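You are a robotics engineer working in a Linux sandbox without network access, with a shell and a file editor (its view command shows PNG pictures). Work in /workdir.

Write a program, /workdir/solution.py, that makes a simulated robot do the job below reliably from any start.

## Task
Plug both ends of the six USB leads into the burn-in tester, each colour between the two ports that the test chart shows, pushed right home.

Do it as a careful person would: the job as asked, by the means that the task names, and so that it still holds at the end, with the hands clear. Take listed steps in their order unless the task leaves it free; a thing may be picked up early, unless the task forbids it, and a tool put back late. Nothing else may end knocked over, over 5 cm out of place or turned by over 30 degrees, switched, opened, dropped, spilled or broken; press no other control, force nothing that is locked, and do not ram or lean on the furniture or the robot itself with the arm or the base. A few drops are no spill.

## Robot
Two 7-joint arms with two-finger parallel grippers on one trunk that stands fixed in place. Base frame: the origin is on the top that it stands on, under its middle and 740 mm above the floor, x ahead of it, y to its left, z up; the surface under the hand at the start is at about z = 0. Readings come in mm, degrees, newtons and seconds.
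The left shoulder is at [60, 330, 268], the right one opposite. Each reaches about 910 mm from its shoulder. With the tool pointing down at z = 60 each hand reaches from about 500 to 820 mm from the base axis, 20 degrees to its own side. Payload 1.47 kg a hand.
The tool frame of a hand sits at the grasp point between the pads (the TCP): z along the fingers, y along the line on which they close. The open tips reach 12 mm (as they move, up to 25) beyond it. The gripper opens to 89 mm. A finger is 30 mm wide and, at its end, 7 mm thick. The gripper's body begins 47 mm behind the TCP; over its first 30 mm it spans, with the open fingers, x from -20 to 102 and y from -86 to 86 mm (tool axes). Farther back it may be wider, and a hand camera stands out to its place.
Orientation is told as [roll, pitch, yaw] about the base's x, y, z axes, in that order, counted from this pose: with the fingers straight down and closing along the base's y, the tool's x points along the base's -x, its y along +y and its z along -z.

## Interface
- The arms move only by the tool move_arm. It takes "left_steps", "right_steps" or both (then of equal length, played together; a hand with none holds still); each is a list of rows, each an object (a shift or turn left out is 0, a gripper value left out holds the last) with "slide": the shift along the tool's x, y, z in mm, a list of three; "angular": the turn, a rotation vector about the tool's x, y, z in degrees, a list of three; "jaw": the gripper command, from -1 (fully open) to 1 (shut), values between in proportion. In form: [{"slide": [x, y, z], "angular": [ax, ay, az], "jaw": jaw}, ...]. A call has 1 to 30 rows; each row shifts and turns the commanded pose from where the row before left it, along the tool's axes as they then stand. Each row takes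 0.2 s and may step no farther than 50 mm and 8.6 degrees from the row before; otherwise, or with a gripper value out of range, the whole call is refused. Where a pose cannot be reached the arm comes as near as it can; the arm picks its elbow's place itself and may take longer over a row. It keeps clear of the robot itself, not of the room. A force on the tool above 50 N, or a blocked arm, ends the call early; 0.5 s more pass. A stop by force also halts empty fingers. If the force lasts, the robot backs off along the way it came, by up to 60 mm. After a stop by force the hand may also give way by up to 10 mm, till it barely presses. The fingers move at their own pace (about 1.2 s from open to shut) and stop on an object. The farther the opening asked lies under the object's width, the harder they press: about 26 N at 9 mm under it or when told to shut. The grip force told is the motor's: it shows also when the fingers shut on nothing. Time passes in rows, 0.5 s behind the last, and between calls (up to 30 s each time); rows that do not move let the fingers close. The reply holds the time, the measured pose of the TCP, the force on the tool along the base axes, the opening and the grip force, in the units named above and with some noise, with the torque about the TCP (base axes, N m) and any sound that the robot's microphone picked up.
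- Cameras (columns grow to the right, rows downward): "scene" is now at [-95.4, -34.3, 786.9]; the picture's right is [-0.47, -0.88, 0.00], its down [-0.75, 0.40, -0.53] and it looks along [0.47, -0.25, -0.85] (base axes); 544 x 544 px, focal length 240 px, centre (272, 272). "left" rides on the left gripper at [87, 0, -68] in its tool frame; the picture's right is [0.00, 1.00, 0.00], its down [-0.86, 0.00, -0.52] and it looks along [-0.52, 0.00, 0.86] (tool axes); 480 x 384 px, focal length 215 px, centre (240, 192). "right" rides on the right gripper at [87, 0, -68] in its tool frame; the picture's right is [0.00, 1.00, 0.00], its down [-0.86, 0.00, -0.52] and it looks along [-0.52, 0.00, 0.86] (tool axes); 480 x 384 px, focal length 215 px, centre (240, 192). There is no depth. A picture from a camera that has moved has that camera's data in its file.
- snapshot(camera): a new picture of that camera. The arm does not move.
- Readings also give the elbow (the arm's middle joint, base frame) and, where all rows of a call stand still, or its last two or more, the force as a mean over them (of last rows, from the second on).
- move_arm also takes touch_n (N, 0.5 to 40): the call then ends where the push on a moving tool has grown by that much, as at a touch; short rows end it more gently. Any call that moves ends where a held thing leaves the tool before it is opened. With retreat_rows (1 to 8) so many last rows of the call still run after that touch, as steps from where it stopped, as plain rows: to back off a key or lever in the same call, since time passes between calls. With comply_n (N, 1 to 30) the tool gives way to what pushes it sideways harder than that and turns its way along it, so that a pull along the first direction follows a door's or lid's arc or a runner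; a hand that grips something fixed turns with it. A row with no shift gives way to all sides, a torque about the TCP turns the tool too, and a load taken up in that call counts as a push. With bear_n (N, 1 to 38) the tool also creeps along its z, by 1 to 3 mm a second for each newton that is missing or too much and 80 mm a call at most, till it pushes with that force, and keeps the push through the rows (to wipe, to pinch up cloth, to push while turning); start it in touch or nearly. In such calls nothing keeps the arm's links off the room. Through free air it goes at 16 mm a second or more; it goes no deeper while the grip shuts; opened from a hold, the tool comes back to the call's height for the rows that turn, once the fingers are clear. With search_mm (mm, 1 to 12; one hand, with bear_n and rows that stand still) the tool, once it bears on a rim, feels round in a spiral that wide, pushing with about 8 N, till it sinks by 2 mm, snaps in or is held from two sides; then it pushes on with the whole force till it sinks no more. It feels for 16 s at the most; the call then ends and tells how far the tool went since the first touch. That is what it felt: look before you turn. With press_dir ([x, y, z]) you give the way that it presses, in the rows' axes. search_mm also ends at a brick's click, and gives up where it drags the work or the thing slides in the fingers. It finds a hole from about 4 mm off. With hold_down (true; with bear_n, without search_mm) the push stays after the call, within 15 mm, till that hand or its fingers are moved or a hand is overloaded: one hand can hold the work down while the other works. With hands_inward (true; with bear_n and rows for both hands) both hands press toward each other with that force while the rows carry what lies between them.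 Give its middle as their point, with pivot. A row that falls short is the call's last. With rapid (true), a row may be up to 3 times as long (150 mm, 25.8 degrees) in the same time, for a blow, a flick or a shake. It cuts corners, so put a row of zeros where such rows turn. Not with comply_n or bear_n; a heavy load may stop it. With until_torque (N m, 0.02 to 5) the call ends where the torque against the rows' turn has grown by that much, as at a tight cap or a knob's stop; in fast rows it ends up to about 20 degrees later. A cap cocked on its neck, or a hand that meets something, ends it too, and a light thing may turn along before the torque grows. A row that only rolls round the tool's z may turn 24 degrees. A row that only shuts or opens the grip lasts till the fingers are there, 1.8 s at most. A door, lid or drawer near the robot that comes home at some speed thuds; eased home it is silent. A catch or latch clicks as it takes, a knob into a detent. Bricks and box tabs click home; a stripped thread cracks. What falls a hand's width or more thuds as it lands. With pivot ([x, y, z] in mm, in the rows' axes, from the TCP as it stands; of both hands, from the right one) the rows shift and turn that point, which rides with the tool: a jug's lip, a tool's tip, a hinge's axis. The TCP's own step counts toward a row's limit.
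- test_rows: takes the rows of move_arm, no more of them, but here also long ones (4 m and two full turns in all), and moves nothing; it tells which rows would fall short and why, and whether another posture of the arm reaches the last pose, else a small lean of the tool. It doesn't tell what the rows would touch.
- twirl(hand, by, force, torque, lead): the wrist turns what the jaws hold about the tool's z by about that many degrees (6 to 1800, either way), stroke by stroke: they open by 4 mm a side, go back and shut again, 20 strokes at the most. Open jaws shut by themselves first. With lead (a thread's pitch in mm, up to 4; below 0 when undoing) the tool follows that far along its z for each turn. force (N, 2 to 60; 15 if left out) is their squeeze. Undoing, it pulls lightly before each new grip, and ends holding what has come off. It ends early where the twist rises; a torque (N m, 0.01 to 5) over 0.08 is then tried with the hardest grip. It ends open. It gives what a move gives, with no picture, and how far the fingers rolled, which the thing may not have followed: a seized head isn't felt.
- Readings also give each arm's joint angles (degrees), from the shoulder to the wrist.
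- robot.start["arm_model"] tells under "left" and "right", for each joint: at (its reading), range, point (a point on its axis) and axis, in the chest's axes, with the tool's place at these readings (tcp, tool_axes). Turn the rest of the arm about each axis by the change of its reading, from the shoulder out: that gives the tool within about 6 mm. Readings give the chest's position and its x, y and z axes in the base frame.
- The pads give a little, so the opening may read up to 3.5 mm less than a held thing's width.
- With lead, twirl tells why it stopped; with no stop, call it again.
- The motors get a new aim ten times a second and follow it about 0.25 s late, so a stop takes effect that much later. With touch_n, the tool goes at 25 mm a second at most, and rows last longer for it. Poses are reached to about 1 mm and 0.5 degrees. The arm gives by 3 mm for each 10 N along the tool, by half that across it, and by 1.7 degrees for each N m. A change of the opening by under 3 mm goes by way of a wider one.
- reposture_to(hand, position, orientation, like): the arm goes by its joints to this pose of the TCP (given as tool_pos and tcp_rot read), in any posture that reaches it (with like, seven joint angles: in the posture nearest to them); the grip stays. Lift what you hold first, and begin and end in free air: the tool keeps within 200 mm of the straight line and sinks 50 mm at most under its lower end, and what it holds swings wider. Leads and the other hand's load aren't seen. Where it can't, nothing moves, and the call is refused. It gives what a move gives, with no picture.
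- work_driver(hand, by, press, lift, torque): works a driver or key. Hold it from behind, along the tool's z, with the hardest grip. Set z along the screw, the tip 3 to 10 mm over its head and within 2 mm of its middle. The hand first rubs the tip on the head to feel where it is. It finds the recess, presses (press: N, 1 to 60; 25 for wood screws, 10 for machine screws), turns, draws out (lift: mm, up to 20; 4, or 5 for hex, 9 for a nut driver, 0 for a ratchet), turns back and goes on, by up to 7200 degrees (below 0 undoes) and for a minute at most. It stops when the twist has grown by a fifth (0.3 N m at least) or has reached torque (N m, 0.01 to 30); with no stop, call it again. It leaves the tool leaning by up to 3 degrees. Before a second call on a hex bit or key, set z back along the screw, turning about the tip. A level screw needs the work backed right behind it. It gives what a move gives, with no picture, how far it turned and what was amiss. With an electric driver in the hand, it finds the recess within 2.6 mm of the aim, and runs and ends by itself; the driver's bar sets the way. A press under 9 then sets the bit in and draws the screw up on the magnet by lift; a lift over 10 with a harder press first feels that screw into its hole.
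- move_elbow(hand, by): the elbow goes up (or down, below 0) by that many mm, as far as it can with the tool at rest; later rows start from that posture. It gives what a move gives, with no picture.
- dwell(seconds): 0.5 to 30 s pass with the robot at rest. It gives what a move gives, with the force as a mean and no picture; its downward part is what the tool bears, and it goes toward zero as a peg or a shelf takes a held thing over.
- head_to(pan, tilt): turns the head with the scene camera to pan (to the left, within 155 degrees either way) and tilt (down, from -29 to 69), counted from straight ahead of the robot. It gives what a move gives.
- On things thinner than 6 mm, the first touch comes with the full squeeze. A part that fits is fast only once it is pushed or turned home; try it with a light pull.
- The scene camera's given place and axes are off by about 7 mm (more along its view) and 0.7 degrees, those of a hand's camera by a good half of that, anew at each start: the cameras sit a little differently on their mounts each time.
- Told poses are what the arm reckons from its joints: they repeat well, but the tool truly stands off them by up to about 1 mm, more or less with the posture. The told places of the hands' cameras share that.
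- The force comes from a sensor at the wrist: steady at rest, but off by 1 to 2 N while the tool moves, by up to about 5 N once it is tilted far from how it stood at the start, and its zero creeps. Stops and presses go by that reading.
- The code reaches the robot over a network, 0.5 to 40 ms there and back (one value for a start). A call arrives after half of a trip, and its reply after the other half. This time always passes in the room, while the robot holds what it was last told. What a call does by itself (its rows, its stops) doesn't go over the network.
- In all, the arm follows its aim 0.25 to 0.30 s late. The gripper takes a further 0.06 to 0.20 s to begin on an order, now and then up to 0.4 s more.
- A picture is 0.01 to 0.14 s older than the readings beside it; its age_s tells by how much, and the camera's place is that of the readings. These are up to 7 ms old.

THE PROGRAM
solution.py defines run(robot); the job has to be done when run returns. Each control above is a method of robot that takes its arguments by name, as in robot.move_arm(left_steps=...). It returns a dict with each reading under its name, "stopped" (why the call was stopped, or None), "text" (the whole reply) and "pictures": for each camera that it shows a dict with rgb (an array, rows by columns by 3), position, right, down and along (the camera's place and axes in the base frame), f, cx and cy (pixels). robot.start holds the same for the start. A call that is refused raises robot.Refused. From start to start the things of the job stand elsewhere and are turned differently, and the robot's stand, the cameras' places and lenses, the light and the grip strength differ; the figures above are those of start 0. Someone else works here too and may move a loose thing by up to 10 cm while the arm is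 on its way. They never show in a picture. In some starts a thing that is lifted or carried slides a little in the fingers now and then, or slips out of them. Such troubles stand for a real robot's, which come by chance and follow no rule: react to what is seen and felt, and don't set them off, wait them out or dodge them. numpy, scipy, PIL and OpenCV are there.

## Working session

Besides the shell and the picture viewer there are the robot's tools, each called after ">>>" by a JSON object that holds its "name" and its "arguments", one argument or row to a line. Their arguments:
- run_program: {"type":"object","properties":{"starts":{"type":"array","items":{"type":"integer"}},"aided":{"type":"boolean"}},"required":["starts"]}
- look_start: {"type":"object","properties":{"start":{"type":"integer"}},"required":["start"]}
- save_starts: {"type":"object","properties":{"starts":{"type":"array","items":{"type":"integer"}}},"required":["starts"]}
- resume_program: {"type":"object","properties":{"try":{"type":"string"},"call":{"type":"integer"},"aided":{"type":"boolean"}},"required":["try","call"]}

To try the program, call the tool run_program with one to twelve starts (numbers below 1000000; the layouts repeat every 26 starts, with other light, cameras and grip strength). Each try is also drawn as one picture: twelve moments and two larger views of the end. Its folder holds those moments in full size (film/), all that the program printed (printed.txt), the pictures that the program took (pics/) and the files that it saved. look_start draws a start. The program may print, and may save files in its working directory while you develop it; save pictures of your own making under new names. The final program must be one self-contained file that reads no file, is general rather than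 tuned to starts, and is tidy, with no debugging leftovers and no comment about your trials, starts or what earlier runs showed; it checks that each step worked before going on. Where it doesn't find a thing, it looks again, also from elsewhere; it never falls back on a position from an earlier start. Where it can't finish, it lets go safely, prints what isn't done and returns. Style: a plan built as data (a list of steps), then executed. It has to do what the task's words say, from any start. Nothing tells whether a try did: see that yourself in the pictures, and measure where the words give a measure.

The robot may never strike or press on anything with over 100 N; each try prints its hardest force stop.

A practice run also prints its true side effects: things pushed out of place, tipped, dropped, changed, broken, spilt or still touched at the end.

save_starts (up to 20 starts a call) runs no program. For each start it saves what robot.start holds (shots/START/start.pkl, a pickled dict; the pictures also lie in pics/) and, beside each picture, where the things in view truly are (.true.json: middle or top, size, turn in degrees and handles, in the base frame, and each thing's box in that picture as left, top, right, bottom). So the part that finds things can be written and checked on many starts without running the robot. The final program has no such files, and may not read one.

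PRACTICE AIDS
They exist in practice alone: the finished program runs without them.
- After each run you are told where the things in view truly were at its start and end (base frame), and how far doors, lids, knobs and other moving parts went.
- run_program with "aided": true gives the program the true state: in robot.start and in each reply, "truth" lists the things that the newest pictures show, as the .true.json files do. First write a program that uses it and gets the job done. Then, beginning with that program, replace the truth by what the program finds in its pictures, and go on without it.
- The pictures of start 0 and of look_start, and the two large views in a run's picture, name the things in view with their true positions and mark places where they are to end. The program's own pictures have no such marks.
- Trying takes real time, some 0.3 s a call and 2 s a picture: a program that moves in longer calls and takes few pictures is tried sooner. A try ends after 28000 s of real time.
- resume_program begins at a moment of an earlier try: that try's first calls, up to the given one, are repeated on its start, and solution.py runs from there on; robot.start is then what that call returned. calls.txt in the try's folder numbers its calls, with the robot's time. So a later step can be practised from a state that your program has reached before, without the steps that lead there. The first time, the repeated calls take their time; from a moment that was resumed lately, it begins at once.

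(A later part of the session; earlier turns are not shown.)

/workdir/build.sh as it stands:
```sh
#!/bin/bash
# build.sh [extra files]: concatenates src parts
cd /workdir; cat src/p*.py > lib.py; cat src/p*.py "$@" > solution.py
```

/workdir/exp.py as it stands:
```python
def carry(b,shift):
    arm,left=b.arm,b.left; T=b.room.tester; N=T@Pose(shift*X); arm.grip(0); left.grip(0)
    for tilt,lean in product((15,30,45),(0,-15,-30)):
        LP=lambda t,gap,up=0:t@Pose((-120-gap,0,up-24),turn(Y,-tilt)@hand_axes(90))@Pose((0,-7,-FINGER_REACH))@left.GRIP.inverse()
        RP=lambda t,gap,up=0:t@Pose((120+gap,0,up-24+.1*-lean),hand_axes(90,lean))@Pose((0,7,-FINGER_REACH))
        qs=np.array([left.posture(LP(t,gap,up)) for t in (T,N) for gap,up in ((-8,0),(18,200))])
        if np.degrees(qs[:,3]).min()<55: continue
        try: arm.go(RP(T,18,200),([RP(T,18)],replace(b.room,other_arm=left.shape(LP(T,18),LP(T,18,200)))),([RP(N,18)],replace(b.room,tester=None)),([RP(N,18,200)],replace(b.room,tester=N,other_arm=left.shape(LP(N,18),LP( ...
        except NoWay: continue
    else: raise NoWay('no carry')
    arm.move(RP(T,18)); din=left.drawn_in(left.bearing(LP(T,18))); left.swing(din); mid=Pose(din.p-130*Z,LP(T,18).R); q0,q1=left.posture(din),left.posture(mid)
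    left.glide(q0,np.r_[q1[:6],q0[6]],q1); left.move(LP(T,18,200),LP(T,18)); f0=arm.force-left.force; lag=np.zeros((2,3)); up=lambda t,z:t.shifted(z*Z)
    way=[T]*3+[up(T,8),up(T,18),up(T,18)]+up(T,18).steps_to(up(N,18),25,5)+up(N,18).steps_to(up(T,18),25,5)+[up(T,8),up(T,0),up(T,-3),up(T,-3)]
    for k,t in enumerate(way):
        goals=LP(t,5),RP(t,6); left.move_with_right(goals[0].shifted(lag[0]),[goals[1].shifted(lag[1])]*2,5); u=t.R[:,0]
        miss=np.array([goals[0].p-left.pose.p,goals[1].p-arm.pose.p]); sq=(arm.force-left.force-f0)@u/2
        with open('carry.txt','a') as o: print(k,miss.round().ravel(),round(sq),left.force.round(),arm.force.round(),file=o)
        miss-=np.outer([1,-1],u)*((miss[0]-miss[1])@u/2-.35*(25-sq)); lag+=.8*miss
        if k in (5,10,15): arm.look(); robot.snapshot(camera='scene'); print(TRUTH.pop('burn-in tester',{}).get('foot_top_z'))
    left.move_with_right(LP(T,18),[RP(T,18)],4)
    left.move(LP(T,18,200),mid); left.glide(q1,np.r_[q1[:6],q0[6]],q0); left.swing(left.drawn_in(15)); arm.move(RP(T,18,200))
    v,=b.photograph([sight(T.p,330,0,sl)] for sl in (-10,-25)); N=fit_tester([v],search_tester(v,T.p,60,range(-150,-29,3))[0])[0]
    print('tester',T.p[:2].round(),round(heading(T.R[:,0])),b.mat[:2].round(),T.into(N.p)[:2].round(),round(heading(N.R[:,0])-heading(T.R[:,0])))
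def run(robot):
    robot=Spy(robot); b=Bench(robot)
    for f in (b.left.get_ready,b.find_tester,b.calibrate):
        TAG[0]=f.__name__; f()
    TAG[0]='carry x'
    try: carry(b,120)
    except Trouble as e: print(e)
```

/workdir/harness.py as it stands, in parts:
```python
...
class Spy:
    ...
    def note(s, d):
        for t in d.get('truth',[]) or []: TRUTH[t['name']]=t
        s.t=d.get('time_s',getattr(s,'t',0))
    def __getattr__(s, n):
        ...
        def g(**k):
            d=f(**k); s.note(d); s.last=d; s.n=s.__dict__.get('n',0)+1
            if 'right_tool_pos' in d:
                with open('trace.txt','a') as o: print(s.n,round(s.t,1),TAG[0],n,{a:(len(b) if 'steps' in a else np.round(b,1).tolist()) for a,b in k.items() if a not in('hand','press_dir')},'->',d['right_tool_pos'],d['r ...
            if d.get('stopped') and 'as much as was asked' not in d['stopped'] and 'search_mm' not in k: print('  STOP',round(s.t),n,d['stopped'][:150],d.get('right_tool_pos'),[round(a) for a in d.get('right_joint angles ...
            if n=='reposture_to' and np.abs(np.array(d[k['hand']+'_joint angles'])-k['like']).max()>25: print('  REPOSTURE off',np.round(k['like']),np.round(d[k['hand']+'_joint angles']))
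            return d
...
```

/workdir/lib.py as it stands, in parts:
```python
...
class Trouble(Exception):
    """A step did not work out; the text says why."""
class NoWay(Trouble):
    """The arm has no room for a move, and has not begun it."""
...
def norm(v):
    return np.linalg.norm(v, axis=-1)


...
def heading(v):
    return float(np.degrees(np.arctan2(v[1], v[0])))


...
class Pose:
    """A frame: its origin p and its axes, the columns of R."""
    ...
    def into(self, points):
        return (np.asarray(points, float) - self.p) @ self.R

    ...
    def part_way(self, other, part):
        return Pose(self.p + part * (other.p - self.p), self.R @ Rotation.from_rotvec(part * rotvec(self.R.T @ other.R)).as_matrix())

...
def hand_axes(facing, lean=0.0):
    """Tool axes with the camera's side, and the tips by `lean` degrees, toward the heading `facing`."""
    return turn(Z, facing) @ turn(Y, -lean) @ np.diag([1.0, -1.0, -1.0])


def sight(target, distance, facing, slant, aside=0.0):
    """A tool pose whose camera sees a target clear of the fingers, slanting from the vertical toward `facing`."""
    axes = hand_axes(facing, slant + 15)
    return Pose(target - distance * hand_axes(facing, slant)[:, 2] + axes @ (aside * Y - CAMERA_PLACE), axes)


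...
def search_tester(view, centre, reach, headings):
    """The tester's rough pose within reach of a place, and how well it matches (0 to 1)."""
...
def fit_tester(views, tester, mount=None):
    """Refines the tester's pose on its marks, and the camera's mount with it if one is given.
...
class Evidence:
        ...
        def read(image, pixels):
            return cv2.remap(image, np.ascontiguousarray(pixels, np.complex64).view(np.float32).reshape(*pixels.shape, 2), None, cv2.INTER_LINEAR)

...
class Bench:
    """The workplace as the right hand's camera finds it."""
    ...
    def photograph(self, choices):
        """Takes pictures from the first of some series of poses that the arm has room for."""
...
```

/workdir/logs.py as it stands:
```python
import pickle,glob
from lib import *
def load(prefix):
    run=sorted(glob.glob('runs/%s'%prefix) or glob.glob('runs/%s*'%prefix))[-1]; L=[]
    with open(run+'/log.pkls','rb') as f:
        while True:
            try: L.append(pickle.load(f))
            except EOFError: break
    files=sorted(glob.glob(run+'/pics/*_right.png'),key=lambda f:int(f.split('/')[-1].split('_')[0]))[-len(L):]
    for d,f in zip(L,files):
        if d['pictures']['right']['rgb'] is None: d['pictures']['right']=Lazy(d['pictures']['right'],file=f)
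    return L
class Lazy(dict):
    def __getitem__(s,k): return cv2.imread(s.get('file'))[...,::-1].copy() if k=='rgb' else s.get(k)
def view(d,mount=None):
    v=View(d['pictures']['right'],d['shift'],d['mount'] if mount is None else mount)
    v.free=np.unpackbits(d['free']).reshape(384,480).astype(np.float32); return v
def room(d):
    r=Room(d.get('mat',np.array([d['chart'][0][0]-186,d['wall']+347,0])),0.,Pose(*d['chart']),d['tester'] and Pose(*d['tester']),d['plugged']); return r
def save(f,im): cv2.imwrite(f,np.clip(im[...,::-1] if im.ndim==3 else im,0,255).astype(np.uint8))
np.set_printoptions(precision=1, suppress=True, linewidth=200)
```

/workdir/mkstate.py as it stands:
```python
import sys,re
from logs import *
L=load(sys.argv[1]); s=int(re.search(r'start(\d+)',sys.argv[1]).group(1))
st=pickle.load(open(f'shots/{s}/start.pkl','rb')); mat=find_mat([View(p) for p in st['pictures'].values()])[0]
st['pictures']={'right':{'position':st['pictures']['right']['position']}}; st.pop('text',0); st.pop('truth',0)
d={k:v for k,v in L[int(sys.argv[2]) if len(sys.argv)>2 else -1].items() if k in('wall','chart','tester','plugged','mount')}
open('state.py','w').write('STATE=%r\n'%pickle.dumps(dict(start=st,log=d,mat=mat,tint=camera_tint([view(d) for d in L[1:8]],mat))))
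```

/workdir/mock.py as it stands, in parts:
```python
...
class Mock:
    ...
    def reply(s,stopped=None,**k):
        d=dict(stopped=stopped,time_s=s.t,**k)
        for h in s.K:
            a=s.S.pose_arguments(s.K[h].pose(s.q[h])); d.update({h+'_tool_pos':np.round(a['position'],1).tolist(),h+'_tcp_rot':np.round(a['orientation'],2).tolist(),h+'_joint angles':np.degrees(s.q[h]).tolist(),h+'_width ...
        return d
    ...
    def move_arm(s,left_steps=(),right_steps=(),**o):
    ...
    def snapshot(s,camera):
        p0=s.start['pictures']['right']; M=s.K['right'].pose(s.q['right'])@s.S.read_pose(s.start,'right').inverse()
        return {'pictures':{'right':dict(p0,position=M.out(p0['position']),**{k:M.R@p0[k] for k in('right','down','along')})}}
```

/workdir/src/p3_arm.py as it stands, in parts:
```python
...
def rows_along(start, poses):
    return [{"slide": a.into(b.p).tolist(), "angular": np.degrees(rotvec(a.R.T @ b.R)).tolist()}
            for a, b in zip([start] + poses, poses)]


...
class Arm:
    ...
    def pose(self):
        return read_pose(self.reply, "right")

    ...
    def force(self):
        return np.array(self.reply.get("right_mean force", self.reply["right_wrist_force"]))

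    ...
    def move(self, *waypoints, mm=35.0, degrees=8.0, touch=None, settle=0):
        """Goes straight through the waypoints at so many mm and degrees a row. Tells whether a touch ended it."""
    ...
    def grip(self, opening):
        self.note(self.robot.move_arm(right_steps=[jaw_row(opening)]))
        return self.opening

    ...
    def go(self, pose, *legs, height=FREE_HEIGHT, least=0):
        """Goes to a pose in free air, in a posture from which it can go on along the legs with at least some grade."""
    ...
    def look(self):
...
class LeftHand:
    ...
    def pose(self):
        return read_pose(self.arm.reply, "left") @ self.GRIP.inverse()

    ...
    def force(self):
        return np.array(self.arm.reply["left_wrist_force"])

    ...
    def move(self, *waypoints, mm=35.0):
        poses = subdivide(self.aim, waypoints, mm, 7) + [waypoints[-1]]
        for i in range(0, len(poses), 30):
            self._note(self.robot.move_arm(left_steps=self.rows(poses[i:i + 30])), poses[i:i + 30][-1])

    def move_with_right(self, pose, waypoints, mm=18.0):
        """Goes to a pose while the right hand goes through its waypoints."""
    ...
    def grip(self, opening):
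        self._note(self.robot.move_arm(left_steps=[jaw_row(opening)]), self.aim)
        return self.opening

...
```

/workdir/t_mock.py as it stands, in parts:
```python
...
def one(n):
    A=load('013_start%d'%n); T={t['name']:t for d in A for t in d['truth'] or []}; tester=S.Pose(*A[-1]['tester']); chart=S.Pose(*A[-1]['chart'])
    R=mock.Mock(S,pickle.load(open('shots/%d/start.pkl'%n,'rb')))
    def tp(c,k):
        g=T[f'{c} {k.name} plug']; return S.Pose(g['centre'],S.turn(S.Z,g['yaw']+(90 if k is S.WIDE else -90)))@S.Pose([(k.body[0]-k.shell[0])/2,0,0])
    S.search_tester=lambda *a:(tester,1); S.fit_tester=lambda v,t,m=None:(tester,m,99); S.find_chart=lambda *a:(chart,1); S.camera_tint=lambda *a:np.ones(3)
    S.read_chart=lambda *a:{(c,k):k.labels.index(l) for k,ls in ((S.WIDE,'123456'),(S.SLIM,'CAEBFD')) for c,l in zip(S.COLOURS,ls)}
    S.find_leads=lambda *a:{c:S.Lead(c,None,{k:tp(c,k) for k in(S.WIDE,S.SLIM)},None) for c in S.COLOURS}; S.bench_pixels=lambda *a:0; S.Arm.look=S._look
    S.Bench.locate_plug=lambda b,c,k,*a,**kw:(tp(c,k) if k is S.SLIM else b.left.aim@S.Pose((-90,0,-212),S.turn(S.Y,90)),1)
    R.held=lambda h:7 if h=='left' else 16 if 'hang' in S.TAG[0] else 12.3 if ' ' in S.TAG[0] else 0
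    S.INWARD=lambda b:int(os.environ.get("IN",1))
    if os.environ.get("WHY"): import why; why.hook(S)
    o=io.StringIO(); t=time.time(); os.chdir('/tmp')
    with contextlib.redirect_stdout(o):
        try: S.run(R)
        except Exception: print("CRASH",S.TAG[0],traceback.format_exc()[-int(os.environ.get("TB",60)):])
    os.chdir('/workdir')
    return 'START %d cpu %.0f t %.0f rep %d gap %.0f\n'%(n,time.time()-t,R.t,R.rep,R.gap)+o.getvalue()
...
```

```bash
cd /workdir && export OMP_NUM_THREADS=1 OPENBLAS_NUM_THREADS=1 && cat runs/023_start4/carry.txt | tr -s ' ' | tr -d '.'; python t_leads.py '02[12]_' | cut -c6-; python -c "
import cv2; i=cv2.imread('tmp/a.png'); cv2.imwrite('tmp/a.png',cv2.resize(i,None,fx=.8,fy=.8,interpolation=cv2.INTER_AREA))"
```

```text
0 [ 0 -1 1 0 -0 -0] 0 [-0 0 0] [-0 -0 -0]
1 [ 0 3 0 -1 -1 -1] 12 [-2 10 4] [ -2 -14 -3]
2 [ 0 3 1 -1 -1 -3] 19 [-3 16 5] [ -3 -22 -2]
3 [-1 -1 9 -0 -5 2] 19 [-2 17 -4] [ -0 -22 -10]
4 [-2 -1 10 1 -6 2] 20 [ -0 20 -11] [ -0 -21 -11]
5 [-0 8 -5 -0 -7 -1] 14 [ 0 14 -6] [ -0 -15 -5]
021_start0 3.1 114/-125 202/14 1/0 0/0 8/-16 0/-2 1/-3 1/-3 55/-31 2/-2 91/-11 2/-6
021_start13 3.0 139/173 93/95 0/0 0/-1 8/-8 0/-3 3/-4 0/0 0/7 3/-7 2/-8 2/0
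021_start14 3.0 64/-17 50/31 38/2 0/0 1/1 1/0 1/-4 0/1 1/-1 1/-2 317/-178 247/-172
021_start18 3.1 1/-6 2/-1 90/4 2/-1 2/0 1/0 3/-3 1/-1 1/-2 3/-2 86/-48 171/-71
021_start19 3.1 122/7 76/-11 0/2 0/-3 2/0 2/0 1/-5 1/-5 1/0 3/0 66/10 23/-13
021_start20 2.9 195/157 162/91 1/0 3/-1 2/-6 0/-4 2/0 2/0 28/-25 5/4 0/0 2/-2
022_start12 2.6 0/-1 0/-1 1/-1 2/1 0/0 1/-2 0/0 2/-5 1/-4 3/3 3/-4 ?
022_start15 2.5 1/0 1/0 2/-1 15/0 0/0 1/-2 0/-2 1/-1 0/-2 3/0 4/-11 0/0
022_start16 2.7 0/-6 1/-6 1/-2 1/0 0/0 1/-3 1/-3 0/2 1/-1 3/-5 0/0 0/3
022_start21 2.7 1/-3 0/0 0/-1 0/0 0/0 2/-4 1/-4 2/0 1/-2 3/4 11/-9 1/-7
022_start22 2.6 3/-6 0/-1 2/-2 0/-2 4/0 0/-6 0/0 1/-2 1/-1 5/-1 271/178 268/163
022_start23 2.8 2/-1 0/-1 1/0 0/0 2/1 0/-2 1/-3 1/-3 2/1 1/1 272/175 ?
022_start24 2.7 1/1 1/0 1/-1 0/0 1/-2 0/-4 1/-1 1/0 0/-1 1/-1 2/0 ?
022_start25 2.6 1/-4 1/-5 1/1 3/0 2/0 1/-4 1/-2 4/-2 4/0 1/1 58/42 6/-2
022_start4 2.7 1/1 0/0 2/-4 1/1 1/2 1/0 1/0 1/-4 1/1 1/-3 1/-2 4/5
022_start6 2.6 0/-1 2/3 1/0 0/-1 2/-5 2/-5 1/0 2/-5 1/0 3/-3 5/-17 20/0
```

```bash
cd /workdir && export OMP_NUM_THREADS=1 OPENBLAS_NUM_THREADS=1 && python - <<'EOF'
s=open('exp.py').read()
s=s.replace("way=[T]*3+[up(T,8),up(T,18),up(T,18)]","way=[T]*5+[up(T,4),up(T,8),up(T,12),up(T,16),up(T,18)]")
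s=s.replace("25-sq","35-sq").replace("if k in (5,10,15): arm.look(); robot.snapshot(camera='scene')","if k in (9,14,19): arm.look(); b.robot.snapshot(camera='scene')")
s=s.replace("up-24),turn","up-32),turn")
s=s.replace("except Trouble as e: print(e)","except Exception as e: print(repr(e))")
open('exp.py','w').write(s)
EOF
./build.sh harness.py exp.py && python t_mock.py 4 | tail -3
```

```text
  ARMS TOUCH -33 (np.int64(30), np.int64(23)) carry x
Trouble('the left arm fell short of its way (out of reach)')
```

View /workdir/tmp/a.png

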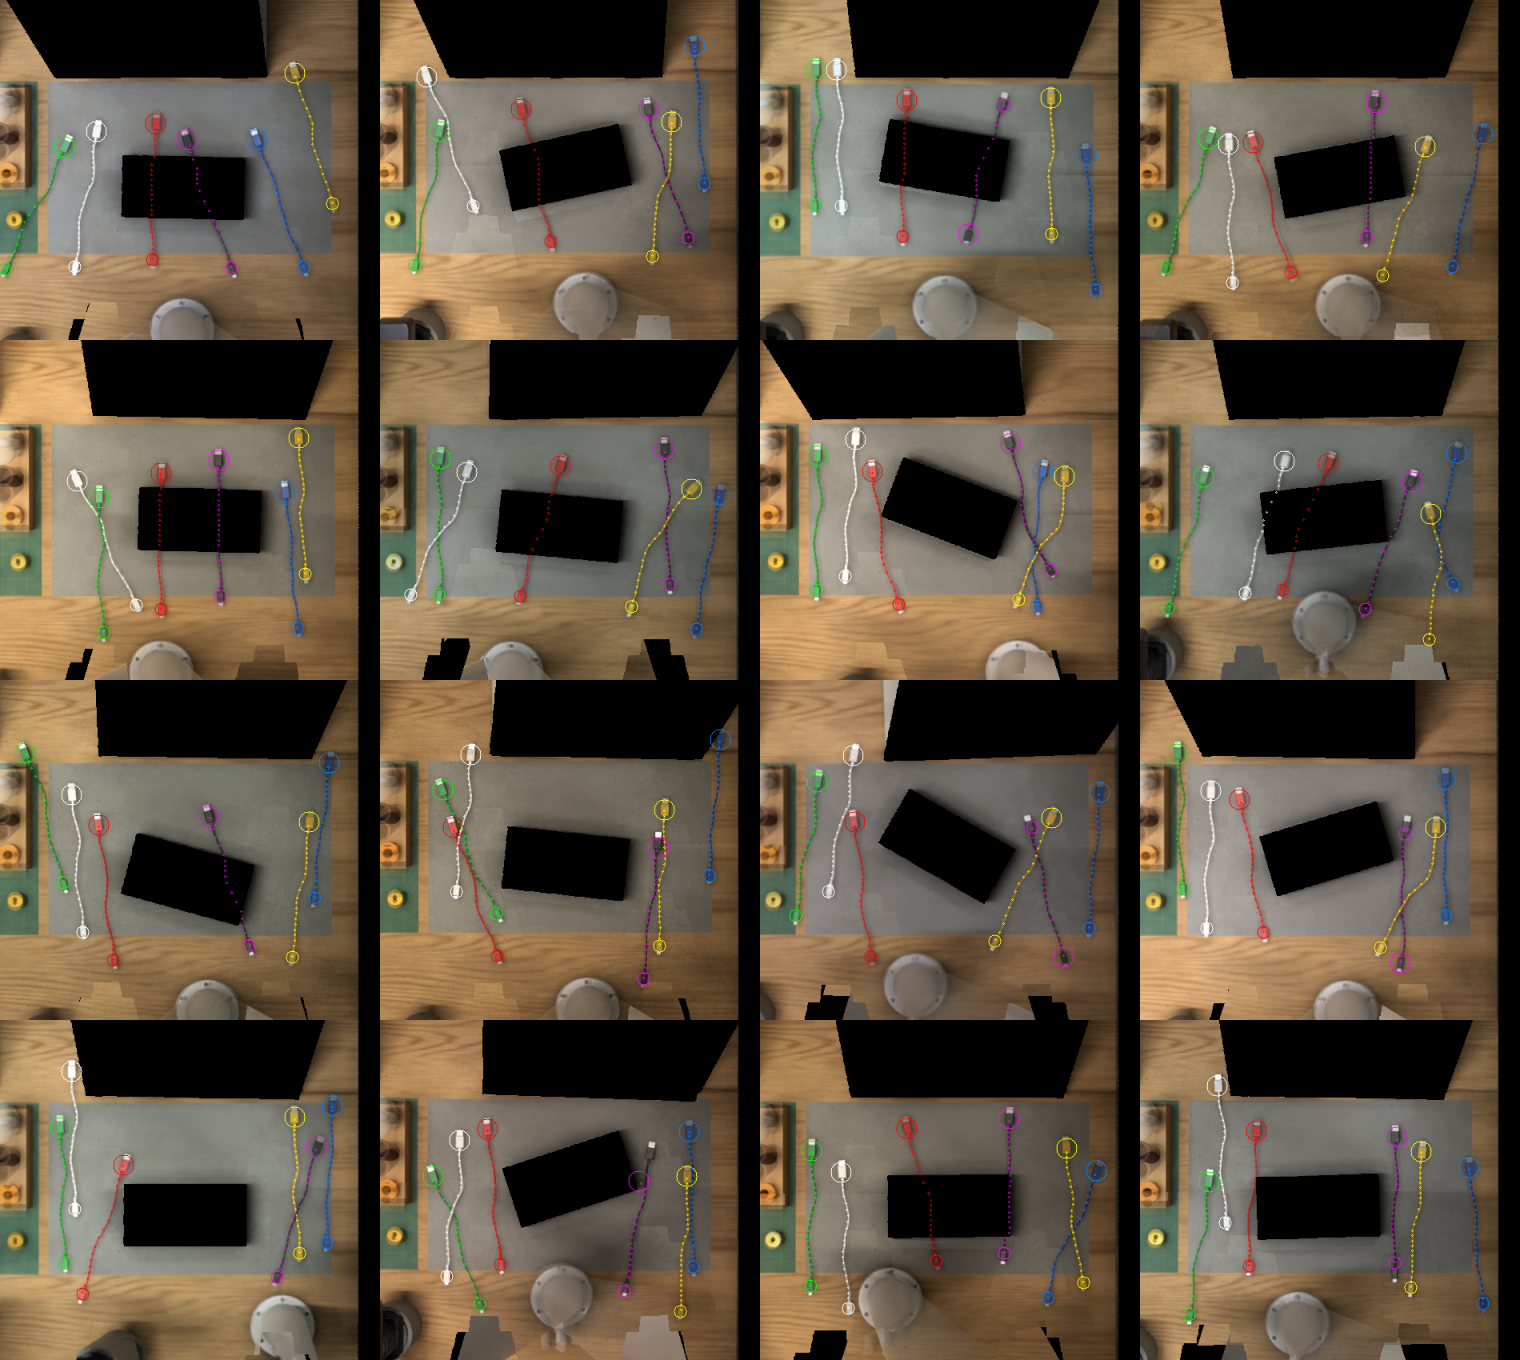

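```bash
cd /workdir && python - <<'EOF'
s=open('exp.py').read()
s=s.replace("        miss-=np.outer","        if (miss[0]-miss[1])@u<-16: print('lost',k); break\n        miss-=np.outer")
open('exp.py','w').write(s)
EOF
./build.sh harness.py exp.py && python t_mock.py 4 | tail -3
```

```text
lost 1
tester [ 246. -449.] -90 [ 286. -451.] [0. 0.] 0
```

>>> {"name": "run_program", "arguments": {
  "starts": [4,9],
  "aided": true
}}

```text
start 4: the program ran to its end; ended at 79 s after 49 calls; force stops 0; side effects: lt tester is still touched; picture: runs/024_start4/film.png
truly, at the start (base frame, mm): red usb lead middle [269.0, -394.0, 2.0]; red wide plug middle [408.0, -364.0, 4.0], turned -78.0 degrees; red slim plug middle [133.0, -424.0, 4.0], turned -78.0 degrees; yellow usb lead middle [227.0, -697.0, 3.0]; yellow wide plug middle [369.0, -682.0, 4.0], turned -86.0 degrees; yellow slim plug middle [89.0, -717.0, 4.0], turned -82.0 degrees; green usb lead middle [220.0, -172.0, 2.0]; green wide plug middle [363.0, -174.0, 4.0], turned -91.0 degrees; green slim plug middle [81.0, -171.0, 4.0], turned -91.0 degrees; blue usb lead middle [189.0, -693.0, 2.0]; blue wide plug middle [320.0, -746.0, 4.0], turned -108.0 degrees; blue slim plug middle [59.0, -647.0, 4.0], turned -100.0 degrees; white usb lead middle [178.0, -242.0, 2.0]; white wide plug middle [320.0, -235.0, 4.0], turned -87.0 degrees; white slim plug middle [38.0, -250.0, 4.0], turned -87.0 degrees; black usb lead middle [284.0, -563.0, 2.0]
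truly, at the end (base frame, mm): red usb lead middle [269.0, -394.0, 2.0]; red wide plug middle [408.0, -364.0, 4.0], turned -78.0 degrees; yellow usb lead middle [227.0, -697.0, 3.0]; yellow wide plug middle [369.0, -682.0, 4.0], turned -86.0 degrees; yellow slim plug middle [89.0, -717.0, 4.0], turned -82.0 degrees; green usb lead middle [220.0, -172.0, 2.0]; green wide plug middle [363.0, -174.0, 4.0], turned -91.0 degrees; green slim plug middle [81.0, -171.0, 4.0], turned -91.0 degrees; blue usb lead middle [189.0, -693.0, 2.0]; blue slim plug middle [59.0, -647.0, 4.0], turned -100.0 degrees; white usb lead middle [178.0, -242.0, 2.0]; white wide plug middle [320.0, -235.0, 4.0], turned -87.0 degrees; white slim plug middle [38.0, -250.0, 4.0], turned -87.0 degrees; black usb lead middle [284.0, -563.0, 2.0]; black wide plug middle [426.0, -569.0, 4.0], turned -93.0 degrees; burn-in tester middle [245.0, -441.0, 26.0], turned -90.0 degrees
  STOP 79 move_arm stopped in row 3 (left hand): the arm was blocked (hand on something outside); the commanded pose is now the measured one [245.9, -574.6, 59.1] [-39, -12, -15, 163, -8, 28, -47] [-0.9, -6.0, -2.7]
Trouble('the left arm fell short of its way (stopped in row 3 (left hand): the arm was blocked (hand on something outside); the commanded pose is now the measured one)')

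start 9: the program ran to its end; ended at 100 s after 62 calls; force stops 0; side effects: none; picture: runs/024_start9/film.png
truly, at the start (base frame, mm): red usb lead middle [302.0, -106.0, 2.0]; red wide plug middle [442.0, -80.0, 4.0], turned -80.0 degrees; red slim plug middle [165.0, -131.0, 4.0], turned -80.0 degrees; yellow usb lead middle [278.0, -405.0, 4.0]; yellow wide plug middle [408.0, -347.0, 4.0], turned -69.0 degrees; green usb lead middle [294.0, 66.0, 2.0]; green wide plug middle [431.0, 103.0, 4.0], turned -75.0 degrees; green slim plug middle [159.0, 29.0, 4.0], turned -75.0 degrees; blue usb lead middle [311.0, -402.0, 2.0]; blue wide plug middle [451.0, -424.0, 4.0], turned -93.0 degrees; white usb lead middle [463.0, 17.0, 2.0]; white wide plug middle [604.0, 37.0, 4.0], turned -82.0 degrees; white slim plug middle [325.0, -3.0, 4.0], turned -82.0 degrees; black usb lead middle [307.0, -289.0, 2.0]; black wide plug middle [443.0, -248.0, 4.0], turned -73.0 degrees; black slim plug middle [174.0, -329.0, 4.0], turned -74.0 degrees
truly, at the end (base frame, mm): red usb lead middle [302.0, -105.0, 2.0]; red wide plug middle [442.0, -80.0, 4.0], turned -80.0 degrees; red slim plug middle [165.0, -131.0, 4.0], turned -79.0 degrees; yellow usb lead middle [278.0, -405.0, 4.0]; yellow wide plug middle [408.0, -347.0, 4.0], turned -69.0 degrees; yellow slim plug middle [149.0, -458.0, 4.0], turned -73.0 degrees; green usb lead middle [294.0, 66.0, 2.0]; green wide plug middle [431.0, 103.0, 4.0], turned -75.0 degrees; green slim plug middle [159.0, 29.0, 4.0], turned -75.0 degrees; blue usb lead middle [311.0, -402.0, 2.0]; blue wide plug middle [451.0, -424.0, 4.0], turned -93.0 degrees; blue slim plug middle [175.0, -373.0, 4.0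], turned -99.0 degrees; white usb lead middle [463.0, 17.0, 2.0]; white wide plug middle [604.0, 37.0, 4.0], turned -82.0 degrees; white slim plug middle [325.0, -3.0, 4.0], turned -82.0 degrees; black usb lead middle [307.0, -289.0, 2.0]
  STOP 100 move_arm stopped in row 2 (left hand): the arm was blocked (hand on something outside); the commanded pose is now the measured one [285.1, -293.3, 69.5] [-45, -30, 57, 161, 31, 57, -14] [0.8, 0.4, 0.3]
Trouble('the left arm fell short of its way (stopped in row 2 (left hand): the arm was blocked (hand on something outside); the commanded pose is now the measured one)')
```

```bash
cd /workdir && paste runs/024_start4/carry.txt runs/024_start9/carry.txt | tr -s ' ' | tr -d '.'
```

```text
0 [ 1 0 0 0 0 -0] 0 [-0 0 1] [-0 -1 -0]	0 [ 1 0 -1 -0 0 0] 0 [-0 -0 1] [ 0 -1 0]
1 [ 1 3 1 -1 -1 -3] 17 [-4 15 5] [ -2 -19 -3]	1 [ 0 1 0 1 -1 -1] 22 [-2 16 7] [ 1 -29 1]
2 [ 1 3 2 -1 -1 -4] 28 [-6 26 8] [ -3 -30 -1]	2 [ 0 1 0 1 -1 -0] 32 [-3 25 12] [ -1 -39 4]
3 [ 1 3 1 -2 -1 -3] 32 [-7 30 9] [ -4 -34 2]	3 [ 0 1 0 1 -1 -0] 36 [-3 27 13] [ -3 -44 7]
4 [ 0 3 1 -1 -1 -2] 33 [-7 28 7] [ -2 -37 2]	4 [ 0 1 0 1 -1 -0] 35 [-2 27 13] [ -5 -43 9]
5 [-1 2 5 -0 -3 1] 31 [-5 26 1] [ -1 -37 -0]	5 [ 1 -0 5 -0 -2 2] 31 [-0 24 2] [ -0 -38 -1]
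6 [-2 -2 10 1 -6 3] 31 [-3 29 -7] [ -0 -34 -6]	6 [ 2 -3 9 1 -5 3] 26 [ 2 26 -10] [ 0 -27 -9]
	7 [ 3 -2 6 1 -4 2] 31 [ 0 31 -14] [ -0 -31 -10]
	8 [ 3 -1 4 -0 -3 -0] 30 [ 1 30 -14] [ -1 -30 -10]
```

```bash
cd /workdir && python - <<'EOF'
s=open('exp.py').read()
a=s.index(" f0=arm.force-left.force"); b=s.index("    left.move(LP(T,18,200),mid)")
s=s[:a]+'''
    for A,B in ((T,N),(N,T)):
        left.move_with_right(LP(A,5),[RP(A,6)]*2,5)
        def rows(P,h): return rows_along(P(A,5),[P(A,5)]*5+[P(A,5,h*k/6) for k in range(1,7)]+[P(A.part_way(B,k/11),5,h) for k in range(1,12)]+[P(B,5,h*(1-k/7)) for k in range(1,8)]+[P(B,5)])
        G=left.GRIP
        r=b.robot.move_arm(left_steps=rows(lambda *a:LP(*a)@G,36),right_steps=rows(RP,26),bear_n=31,hands_inward=True); arm.note(r)
        print(r['text'][:200].replace('\\n',' '),'|',left.force,arm.force,left.pose.p-LP(B,5).p,arm.pose.p-RP(B,6).p,r.get('heard'))
        u=B.R[:,0]; arm.note(b.robot.move_arm(left_steps=[{'slide':(-5*u@left.pose.R@G.R).tolist()}]*5+[{}],right_steps=[{'slide':(4*u@arm.pose.R).tolist()}]*5+[{}])); arm.aim,left.aim=arm.pose,left.pose
        arm.look(); b.robot.snapshot(camera='scene'); g=TRUTH.pop('burn-in tester',None); print('  out',left.pose.p-LP(B,5).p,arm.pose.p-RP(B,6).p,g and B.into(g['centre']))
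'''+s[b:]
open('exp.py','w').write(s)
m=open('mock.py').read().replace("d=dict(stopped=stopped,","d=dict(text='',stopped=stopped,"); open('mock.py','w').write(m)
EOF
./build.sh harness.py exp.py && python t_mock.py 4 | tail -3
```

```text
START 4 cpu 1 t 77 rep 9 gap 20
UFuncTypeError(<ufunc 'multiply'>, 'same_kind', dtype('float64'), dtype('bool'), 2)
```

```bash
cd /workdir && sed -i 's/print(repr(e))/print(traceback.format_exc()[-420:])/' exp.py && ./build.sh harness.py exp.py && python t_mock.py 4 | tail -9
```

```text
START 4 cpu 1 t 77 rep 9 gap 20
54, in _wrapfunc
    return _wrapit(obj, method, *args, **kwds)
    result = getattr(arr, method)(*args, **kwds)
numpy._core._exceptions._UFuncOutputCastingError: Cannot cast ufunc 'multiply' output from dtype('float64') to dtype('bool') with casting rule 'same_kind'
```

```bash
cd /workdir && sed -i 's/np.round(b,1).tolist()/np.round(np.float64(b),1).tolist()/' harness.py && ./build.sh harness.py exp.py && python t_mock.py 4 | tail -5
```

```text
  out [-0.1 25.   0.1] [  0.1 -20.   -0. ] None
 | [0 0 0] [0 0 0] [ 0.  0. -0.] [ 0.1 -0.1  0. ] snap
  out [-0.2 25.  -0. ] [  0.2 -20.1  -0.1] None
tester [ 246. -449.] -90 [ 286. -451.] [0. 0.] 0
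```

>>> {"name": "run_program", "arguments": {
  "starts": [4,9],
  "aided": true
}}

```text
start 4: the program ran to its end; ended at 80 s after 47 calls; force stops 2, the hardest at 53 N; side effects: lt tester is still touched; picture: runs/025_start4/film.png
truly, at the start (base frame, mm): red usb lead middle [269.0, -394.0, 2.0]; red wide plug middle [408.0, -364.0, 4.0], turned -78.0 degrees; red slim plug middle [133.0, -424.0, 4.0], turned -78.0 degrees; yellow usb lead middle [227.0, -697.0, 3.0]; yellow wide plug middle [369.0, -682.0, 4.0], turned -86.0 degrees; yellow slim plug middle [89.0, -717.0, 4.0], turned -82.0 degrees; green usb lead middle [220.0, -172.0, 2.0]; green wide plug middle [363.0, -174.0, 4.0], turned -91.0 degrees; green slim plug middle [81.0, -171.0, 4.0], turned -91.0 degrees; blue usb lead middle [189.0, -693.0, 2.0]; blue wide plug middle [320.0, -746.0, 4.0], turned -108.0 degrees; blue slim plug middle [59.0, -647.0, 4.0], turned -100.0 degrees; white usb lead middle [178.0, -242.0, 2.0]; white wide plug middle [320.0, -235.0, 4.0], turned -87.0 degrees; white slim plug middle [38.0, -250.0, 4.0], turned -87.0 degrees; black usb lead middle [284.0, -563.0, 2.0]
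truly, at the end (base frame, mm): red usb lead middle [269.0, -394.0, 2.0]; red wide plug middle [408.0, -364.0, 4.0], turned -78.0 degrees; yellow usb lead middle [227.0, -698.0, 3.0]; yellow wide plug middle [369.0, -682.0, 4.0], turned -83.0 degrees; green usb lead middle [220.0, -172.0, 2.0]; green wide plug middle [363.0, -174.0, 4.0], turned -91.0 degrees; green slim plug middle [81.0, -171.0, 4.0], turned -91.0 degrees; blue usb lead middle [189.0, -693.0, 2.0]; blue wide plug middle [321.0, -746.0, 4.0], turned -108.0 degrees; blue slim plug middle [59.0, -647.0, 4.0], turned -100.0 degrees; white usb lead middle [178.0, -242.0, 2.0]; white wide plug middle [320.0, -235.0, 4.0], turned -87.0 degrees; white slim plug middle [38.0, -250.0, 4.0], turned -87.0 degrees; black usb lead middle [284.0, -564.0, 2.0]; burn-in tester middle [249.0, -569.0, 26.0], turned -91.0 degrees; test chart middle [563.0, -466.0, 133.0], turned -90.0 degrees
time_s: 76.6 left_tool_pos: [250.4, -476.8, 74.1] left_tcp_rot: [31.9, 0.3, -179.7] left_wrist_force: [-3.1, 19.8, 33.5] left_moment: [0.14, 0.07, -0.05] left_width: 0.0 left_gripper_force: 22.3 left_ | [-3.1 19.8 33.5] [ -6.6 -19.9  34.5] [  4.  -52.6  37.2] [ 2.7 26.3 22.3] None
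  STOP 78 move_arm stopped in row 5 (right hand): the force on the tool passed its limit at 53 N (the readings are from after the stop); the commanded pose is now the me [250.3, -675.8, 74.6] [-38, 1, -23, 145, 0, 33, -61] [-2.2, 1.9, 5.2]
  out [  2.8 -48.   38.3] [ 2.  25.7 22.4] [  0.4   1.6 -24.4]
  STOP 80 move_arm stopped in row 7 (right hand): the force on the tool passed its limit at 50 N (the readings are from after the stop); the commanded pose is now the me [253.1, -690.5, 74.3] [-39, 4, -23, 141, 3, 36, -64] [-2.0, 1.8, 4.9]
note(reply, left[i:i + 30][-1])
    ~~~~~~~~~~^^^^^^^^^^^^^^^^^^^^^^^^^^^
  File "solution.py", line 655, in _note
    raise Trouble(f"the left arm fell short of its way ({stopped or 'out of reach'})")
<run_path>.Trouble: the left arm fell short of its way (stopped in row 7 (right hand): the force on the tool passed its limit at 50 N (the readings are from after the stop); the commanded pose is now the measured one)

start 9: the program ran to its end; ended at 125 s after 69 calls; force stops 2, the hardest at 58 N; side effects: none; picture: runs/025_start9/film.png
truly, at the start (base frame, mm): red usb lead middle [302.0, -106.0, 2.0]; red wide plug middle [442.0, -80.0, 4.0], turned -80.0 degrees; red slim plug middle [165.0, -131.0, 4.0], turned -80.0 degrees; yellow usb lead middle [278.0, -405.0, 4.0]; yellow wide plug middle [408.0, -347.0, 4.0], turned -69.0 degrees; green usb lead middle [294.0, 66.0, 2.0]; green wide plug middle [431.0, 103.0, 4.0], turned -75.0 degrees; green slim plug middle [159.0, 29.0, 4.0], turned -75.0 degrees; blue usb lead middle [311.0, -402.0, 2.0]; blue wide plug middle [451.0, -424.0, 4.0], turned -93.0 degrees; white usb lead middle [463.0, 17.0, 2.0]; white wide plug middle [604.0, 37.0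, 4.0], turned -82.0 degrees; white slim plug middle [325.0, -3.0, 4.0], turned -82.0 degrees; black usb lead middle [307.0, -289.0, 2.0]; black wide plug middle [443.0, -248.0, 4.0], turned -73.0 degrees; black slim plug middle [174.0, -329.0, 4.0], turned -74.0 degrees
truly, at the end (base frame, mm): red usb lead middle [302.0, -100.0, 2.0]; red wide plug middle [443.0, -80.0, 4.0], turned -81.0 degrees; red slim plug middle [167.0, -131.0, 4.0], turned -72.0 degrees; yellow usb lead middle [278.0, -405.0, 4.0]; yellow wide plug middle [408.0, -347.0, 4.0], turned -69.0 degrees; yellow slim plug middle [149.0, -458.0, 4.0], turned -73.0 degrees; green usb lead middle [294.0, 66.0, 2.0]; green wide plug middle [431.0, 103.0, 4.0], turned -75.0 degrees; green slim plug middle [159.0, 29.0, 4.0], turned -75.0 degrees; blue usb lead middle [311.0, -402.0, 2.0]; blue wide plug middle [451.0, -424.0, 4.0], turned -93.0 degrees; blue slim plug middle [175.0, -373.0, 4.0], turned -99.0 degrees; white usb lead middle [463.0, 17.0, 2.0]; white wide plug middle [604.0, 37.0, 4.0], turned -82.0 degrees; white slim plug middle [325.0, -3.0, 4.0], turned -82.0 degrees; black usb lead middle [310.0, -276.0, 2.0]
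  STOP 97 move_arm stopped in row 30 (left hand): the force on the tool passed its limit at 50 N (the readings are from after the stop); the commanded pose is now the me [279.6, -409.3, 54.2] [-59, -20, 46, 163, 14, 46, -24] [0.1, -1.5, 0.1]
time_s: 97.0 left_tool_pos: [285.8, -140.1, 44.4] left_tcp_rot: [12.9, -1.4, 177.5] left_wrist_force: [-0.4, 2.3, 1.6] left_moment: [0.08, -0.03, 0.02] left_width: 0.0 left_gripper_force: 0.0 left_joi | [-0.4  2.3  1.6] [ 0.1 -1.5  0.1] [0.2 5.1 3.5] [-0.2  6.8  3. ] None
  out [ 0.9 29.9  3.9] [ -1.5 -12.7   3.3] None
  STOP 106 move_arm stopped in row 27 (right hand): the force on the tool passed its limit at 58 N (the readings are from after the stop); the commanded pose is now the m [286.4, -290.9, 71.0] [-39, -27, 52, 161, 26, 56, -10] [0.6, -1.7, 0.8]
time_s: 106.1 left_tool_pos: [293.2, -42.1, 75.1] left_tcp_rot: [14.7, 0.3, 177.8] left_wrist_force: [-1.8, 2.5, 4.4] left_moment: [0.13, -0.05, 0.05] left_width: 0.0 left_gripper_force: 0.4 left_join | [-1.8  2.5  4.4] [ 0.6 -1.7  0.8] [  2.7 -17.4  33.5] [ 1.3  5.3 19.3] None
  out [ 3.6  6.9 33. ] [ -0.3 -14.3  18.6] None
tester [ 284. -163.] -93 [ 337. -148.] [ 1. -3.] 1
```

```bash
cd /workdir && cp exp.py exp_carry.py && cat > exp.py <<'EOF'
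def seen(b,near):
    v,=b.photograph([sight(near,380,0,sl)] for sl in (-10,-25)); b.room.tester=fit_tester([v],search_tester(v,near,60,range(-150,-29,3))[0])[0]
    return [round(TRUTH[c+' usb lead']['centre'][1]) for c in ('red','black')]
def push(b,shift):
    arm=b.arm; T=b.room.tester; N=T@Pose(shift*X); s=-np.sign(shift); arm.grip(70)
    for flip in (1,-1):
        P=lambda t,gap,up=0:t@Pose((s*(135+gap),0,up-6),hand_axes(90+90*s*flip))
        try: arm.go(P(T,10,200),([P(T,10)],b.room),([P(N,10),P(N,10,200)],replace(b.room,tester=N))); break
        except NoWay: continue
    else: raise NoWay('no push')
    arm.move(P(T,10)); F=[]
    for k in range(1,5): arm.move(P(T.part_way(N,k/4),-2),mm=6); F.append(round(arm.force@T.R[:,0]))
    arm.move(P(N,10),P(N,10,200)); y=seen(b,N.p)
    print('push',shift,flip,F,y,N.into(b.room.tester.p)[:2].round(),round(heading(b.room.tester.R[:,0])-heading(N.R[:,0])))
def run(robot):
    robot=Spy(robot); b=Bench(robot)
    for f in (b.left.get_ready,b.find_tester):
        TAG[0]=f.__name__; f()
    TAG[0]='push x'
    try: print(seen(b,b.room.tester.p)); push(b,-50); push(b,-50); push(b,100)
    except Exception as e: print(traceback.format_exc()[-220:])
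EOF
./build.sh harness.py exp.py && sed -i 's/^    S.INWARD=/    S.TRUTH.update(T); S.INWARD=/' t_mock.py && python t_mock.py 0 | tail -5
```

```text
[-276, -385]
push -50 1 [0, 0, 0, 0] [-276, -385] [50.  0.] 0
push -50 1 [0, 0, 0, 0] [-276, -385] [50.  0.] 0
push 100 1 [0, 0, 0, 0] [-276, -385] [-100.   -0.] 0
```

>>> {"name": "run_program", "arguments": {
  "starts": [0,19,20],
  "aided": true
}}

```text
start 0: the program ran to its end; ended at 71 s after 40 calls; force stops 0; side effects: none; picture: runs/026_start0/film.png
truly, at the start (base frame, mm): red usb lead middle [333.0, -276.0, 2.0]; red wide plug middle [476.0, -279.0, 4.0], turned -91.0 degrees; red slim plug middle [194.0, -273.0, 4.0], turned -91.0 degrees; yellow usb lead middle [441.0, -594.0, 2.0]; yellow wide plug middle [577.0, -555.0, 4.0], turned -74.0 degrees; yellow slim plug middle [307.0, -633.0, 4.0], turned -74.0 degrees; green usb lead middle [303.0, -37.0, 2.0]; green wide plug middle [431.0, -99.0, 4.0], turned -116.0 degrees; green slim plug middle [177.0, 23.0, 4.0], turned -116.0 degrees; blue usb lead middle [309.0, -528.0, 2.0]; blue wide plug middle [443.0, -478.0, 4.0], turned -70.0 degrees; white usb lead middle [319.0, -139.0, 2.0]; white wide plug middle [460.0, -161.0, 4.0], turned -99.0 degrees; white slim plug middle [182.0, -117.0, 4.0], turned -99.0 degrees; black usb lead middle [308.0, -385.0, 2.0]; black wide plug middle [443.0, -339.0, 5.0], turned -71.0 degrees
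truly, at the end (base frame, mm): red usb lead middle [336.0, -242.0, 2.0]; red wide plug middle [479.0, -242.0, 4.0], turned -92.0 degrees; red slim plug middle [196.0, -237.0, 4.0], turned -95.0 degrees; yellow usb lead middle [441.0, -594.0, 2.0]; yellow wide plug middle [577.0, -555.0, 4.0], turned -74.0 degrees; yellow slim plug middle [307.0, -633.0, 4.0], turned -74.0 degrees; green usb lead middle [303.0, -37.0, 2.0]; green wide plug middle [431.0, -99.0, 4.0], turned -116.0 degrees; green slim plug middle [177.0, 23.0, 4.0], turned -116.0 degrees; blue usb lead middle [309.0, -528.0, 2.0]; blue wide plug middle [443.0, -478.0, 4.0], turned -70.0 degrees; blue slim plug middle [179.0, -576.0, 4.0], turned -70.0 degrees; white usb lead middle [319.0, -113.0, 2.0]; white wide plug middle [459.0, -136.0, 4.0], turned -112.0 degrees; white slim plug middle [180.0, -117.0, 4.0], turned -92.0 degrees; black usb lead middle [308.0, -407.0, 2.0]
[-276, -385]
push -50 1 [12, 12, 12, 12] [-238, -372] [1. 1.] 0
push -50 1 [13, 13, 13, 13] [-193, -328] [0. 1.] 0
push 100 1 [-12, -12, -13, -13] [-242, -407] [-5.  1.] 0

start 19: the program ran to its end; ended at 74 s after 42 calls; force stops 0; side effects: none; picture: runs/026_start19/film.png
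truly, at the start (base frame, mm): red usb lead middle [319.0, -332.0, 2.0]; red wide plug middle [461.0, -333.0, 5.0], turned -90.0 degrees; red slim plug middle [180.0, -332.0, 4.0], turned -90.0 degrees; yellow usb lead middle [390.0, -614.0, 2.0]; yellow wide plug middle [532.0, -606.0, 4.0], turned -87.0 degrees; yellow slim plug middle [250.0, -621.0, 4.0], turned -87.0 degrees; green usb lead middle [272.0, -210.0, 3.0]; green wide plug middle [414.0, -207.0, 5.0], turned -90.0 degrees; blue usb lead middle [281.0, -593.0, 2.0]; blue wide plug middle [423.0, -579.0, 4.0], turned -84.0 degrees; blue slim plug middle [142.0, -606.0, 4.0], turned -84.0 degrees; white usb lead middle [318.0, -223.0, 2.0]; white wide plug middle [447.0, -162.0, 4.0], turned -65.0 degrees; white slim plug middle [192.0, -282.0, 4.0], turned -65.0 degrees; black usb lead middle [345.0, -448.0, 2.0]; black wide plug middle [488.0, -446.0, 4.0], turned -89.0 degrees
truly, at the end (base frame, mm): red usb lead middle [328.0, -297.0, 2.0]; red wide plug middle [469.0, -298.0, 5.0], turned -86.0 degrees; red slim plug middle [190.0, -306.0, 4.0], turned -78.0 degrees; yellow usb lead middle [390.0, -614.0, 2.0]; yellow wide plug middle [532.0, -606.0, 4.0], turned -87.0 degrees; yellow slim plug middle [250.0, -621.0, 4.0], turned -87.0 degrees; green usb lead middle [272.0, -182.0, 4.0]; green wide plug middle [414.0, -172.0, 5.0], turned -96.0 degrees; green slim plug middle [137.0, -215.0, 4.0], turned -76.0 degrees; blue usb lead middle [281.0, -593.0, 2.0]; blue wide plug middle [423.0, -579.0, 4.0], turned -84.0 degrees; blue slim plug middle [142.0, -606.0, 4.0], turned -84.0 degrees; white usb lead middle [327.0, -185.0, 2.0]; white wide plug middle [463.0, -155.0, 4.0], turned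 -90.0 degrees; white slim plug middle [214.0, -260.0, 4.0], turned -47.0 degrees; black usb lead middle [348.0, -463.0, 2.0]
[-332, -448]
push -50 1 [12, 12, 12, 12] [-293, -420] [-5.  2.] -1
push -50 1 [12, 12, 13, 13] [-243, -394] [-6.  2.] -1
push 100 1 [-11, -11, -13, -13] [-297, -463] [-11.   2.] 0

start 20: the program ran to its end; ended at 75 s after 45 calls; force stops 0; side effects: none; picture: runs/026_start20/film.png
truly, at the start (base frame, mm): red usb lead middle [341.0, -390.0, 2.0]; red wide plug middle [477.0, -432.0, 4.0], turned -107.0 degrees; red slim plug middle [208.0, -350.0, 4.0], turned -107.0 degrees; yellow usb lead middle [314.0, -618.0, 4.0]; yellow wide plug middle [431.0, -698.0, 4.0], turned -134.0 degrees; yellow slim plug middle [184.0, -570.0, 4.0], turned -106.0 degrees; green usb lead middle [350.0, -188.0, 2.0]; green wide plug middle [493.0, -189.0, 4.0], turned -97.0 degrees; green slim plug middle [210.0, -187.0, 4.0], turned -98.0 degrees; blue usb lead middle [278.0, -725.0, 2.0]; blue wide plug middle [418.0, -749.0, 4.0], turned -100.0 degrees; blue slim plug middle [140.0, -702.0, 4.0], turned -100.0 degrees; white usb lead middle [337.0, -190.0, 4.0]; white wide plug middle [467.0, -246.0, 4.0], turned -107.0 degrees; white slim plug middle [211.0, -131.0, 4.0], turned -113.0 degrees; black usb lead middle [370.0, -644.0, 2.0]
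truly, at the end (base frame, mm): red usb lead middle [346.0, -339.0, 2.0]; red wide plug middle [485.0, -369.0, 4.0], turned -100.0 degrees; red slim plug middle [212.0, -301.0, 4.0], turned -109.0 degrees; yellow usb lead middle [314.0, -618.0, 4.0]; yellow wide plug middle [431.0, -698.0, 4.0], turned -134.0 degrees; yellow slim plug middle [184.0, -570.0, 4.0], turned -106.0 degrees; green usb lead middle [350.0, -188.0, 2.0]; green wide plug middle [493.0, -189.0, 4.0], turned -97.0 degrees; green slim plug middle [210.0, -187.0, 4.0], turned -98.0 degrees; blue usb lead middle [278.0, -725.0, 2.0]; blue wide plug middle [418.0, -749.0, 4.0], turned -100.0 degrees; blue slim plug middle [140.0, -702.0, 4.0], turned -100.0 degrees; white usb lead middle [335.0, -187.0, 4.0]; white wide plug middle [467.0, -243.0, 4.0], turned -111.0 degrees; white slim plug middle [208.0, -130.0, 4.0], turned -115.0 degrees; black usb lead middle [370.0, -644.0, 2.0]
[-390, -644]
push -50 1 [12, 12, 12, 11] [-347, -644] [-0.  1.] 0
push -50 1 [12, 12, 12, 12] [-297, -644] [-1.  0.] 0
push 100 1 [-12, -14, -14, -15] [-339, -644] [-6.  2.] 1
```

```bash
cd /workdir && cp exp.py exp_push.py && grep hands_inward -B1 runs/025_start4/trace.txt | cut -c1-30 && python - <<'EOF'
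s=open('exp_carry.py').read()
a=s.index("        def rows(P,h)"); b=s.index("        u=B.R[:,0]")
s=s[:a]+'''        f0=np.array([left.force,arm.force]); z0=np.array([left.pose.p[2],arm.pose.p[2]]); p0=(left.pose.p+arm.pose.p)/2
        def step(tag,by,rise,n):
            rows=[[{'slide':((by+dz*Z)@R/n).tolist()}]*n+[{}] for dz,R in zip(rise,(left.pose.R@left.GRIP.R,arm.pose.R))]
            st=arm.note(b.robot.move_arm(left_steps=rows[0],right_steps=rows[1],bear_n=34,hands_inward=True))
            z=np.array([left.pose.p[2],arm.pose.p[2]])-z0; F=np.array([left.force,arm.force])-f0; arm.look(); g=TRUTH.pop('burn-in tester',{})
            with open('carry.txt','a') as o: print(tag,z.round(),(F@A.R)[:,::2].round().ravel(),'%.1f'%norm(left.pose.p-arm.pose.p),g.get('foot_top_z'),file=o)
            if st: raise Trouble('stop')
            return z,F[:,2]
        z,F=step('grip',0*X,(0,0),12)
        for _ in range(6):
            z,F=step('up',0*X,np.clip(17-z,-7,7)*(1.4,.8),5)
            if z.min()>13: break
        for k in (1,2,3): z,F=step('go',(p0+(B.p-A.p)*k/3-(left.pose.p+arm.pose.p)/2)*(1,1,0),np.clip(15-z,-5,5),8)
        for _ in range(8):
            z,F=step('down',0*X,np.clip(F,-10,0)*(.9,.6),4)
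            if F.min()>-5: break
'''+s[b:]
s=s.replace("[-420:]","[-120:]")
open('exp.py','w').write(s)
EOF
./build.sh harness.py exp.py && python t_mock.py 4 | tail -3
```

```text
42 70.0 carry x move_arm {'lef
43 76.6 carry x move_arm {'lef
NameError: name 'G' is not defined
```

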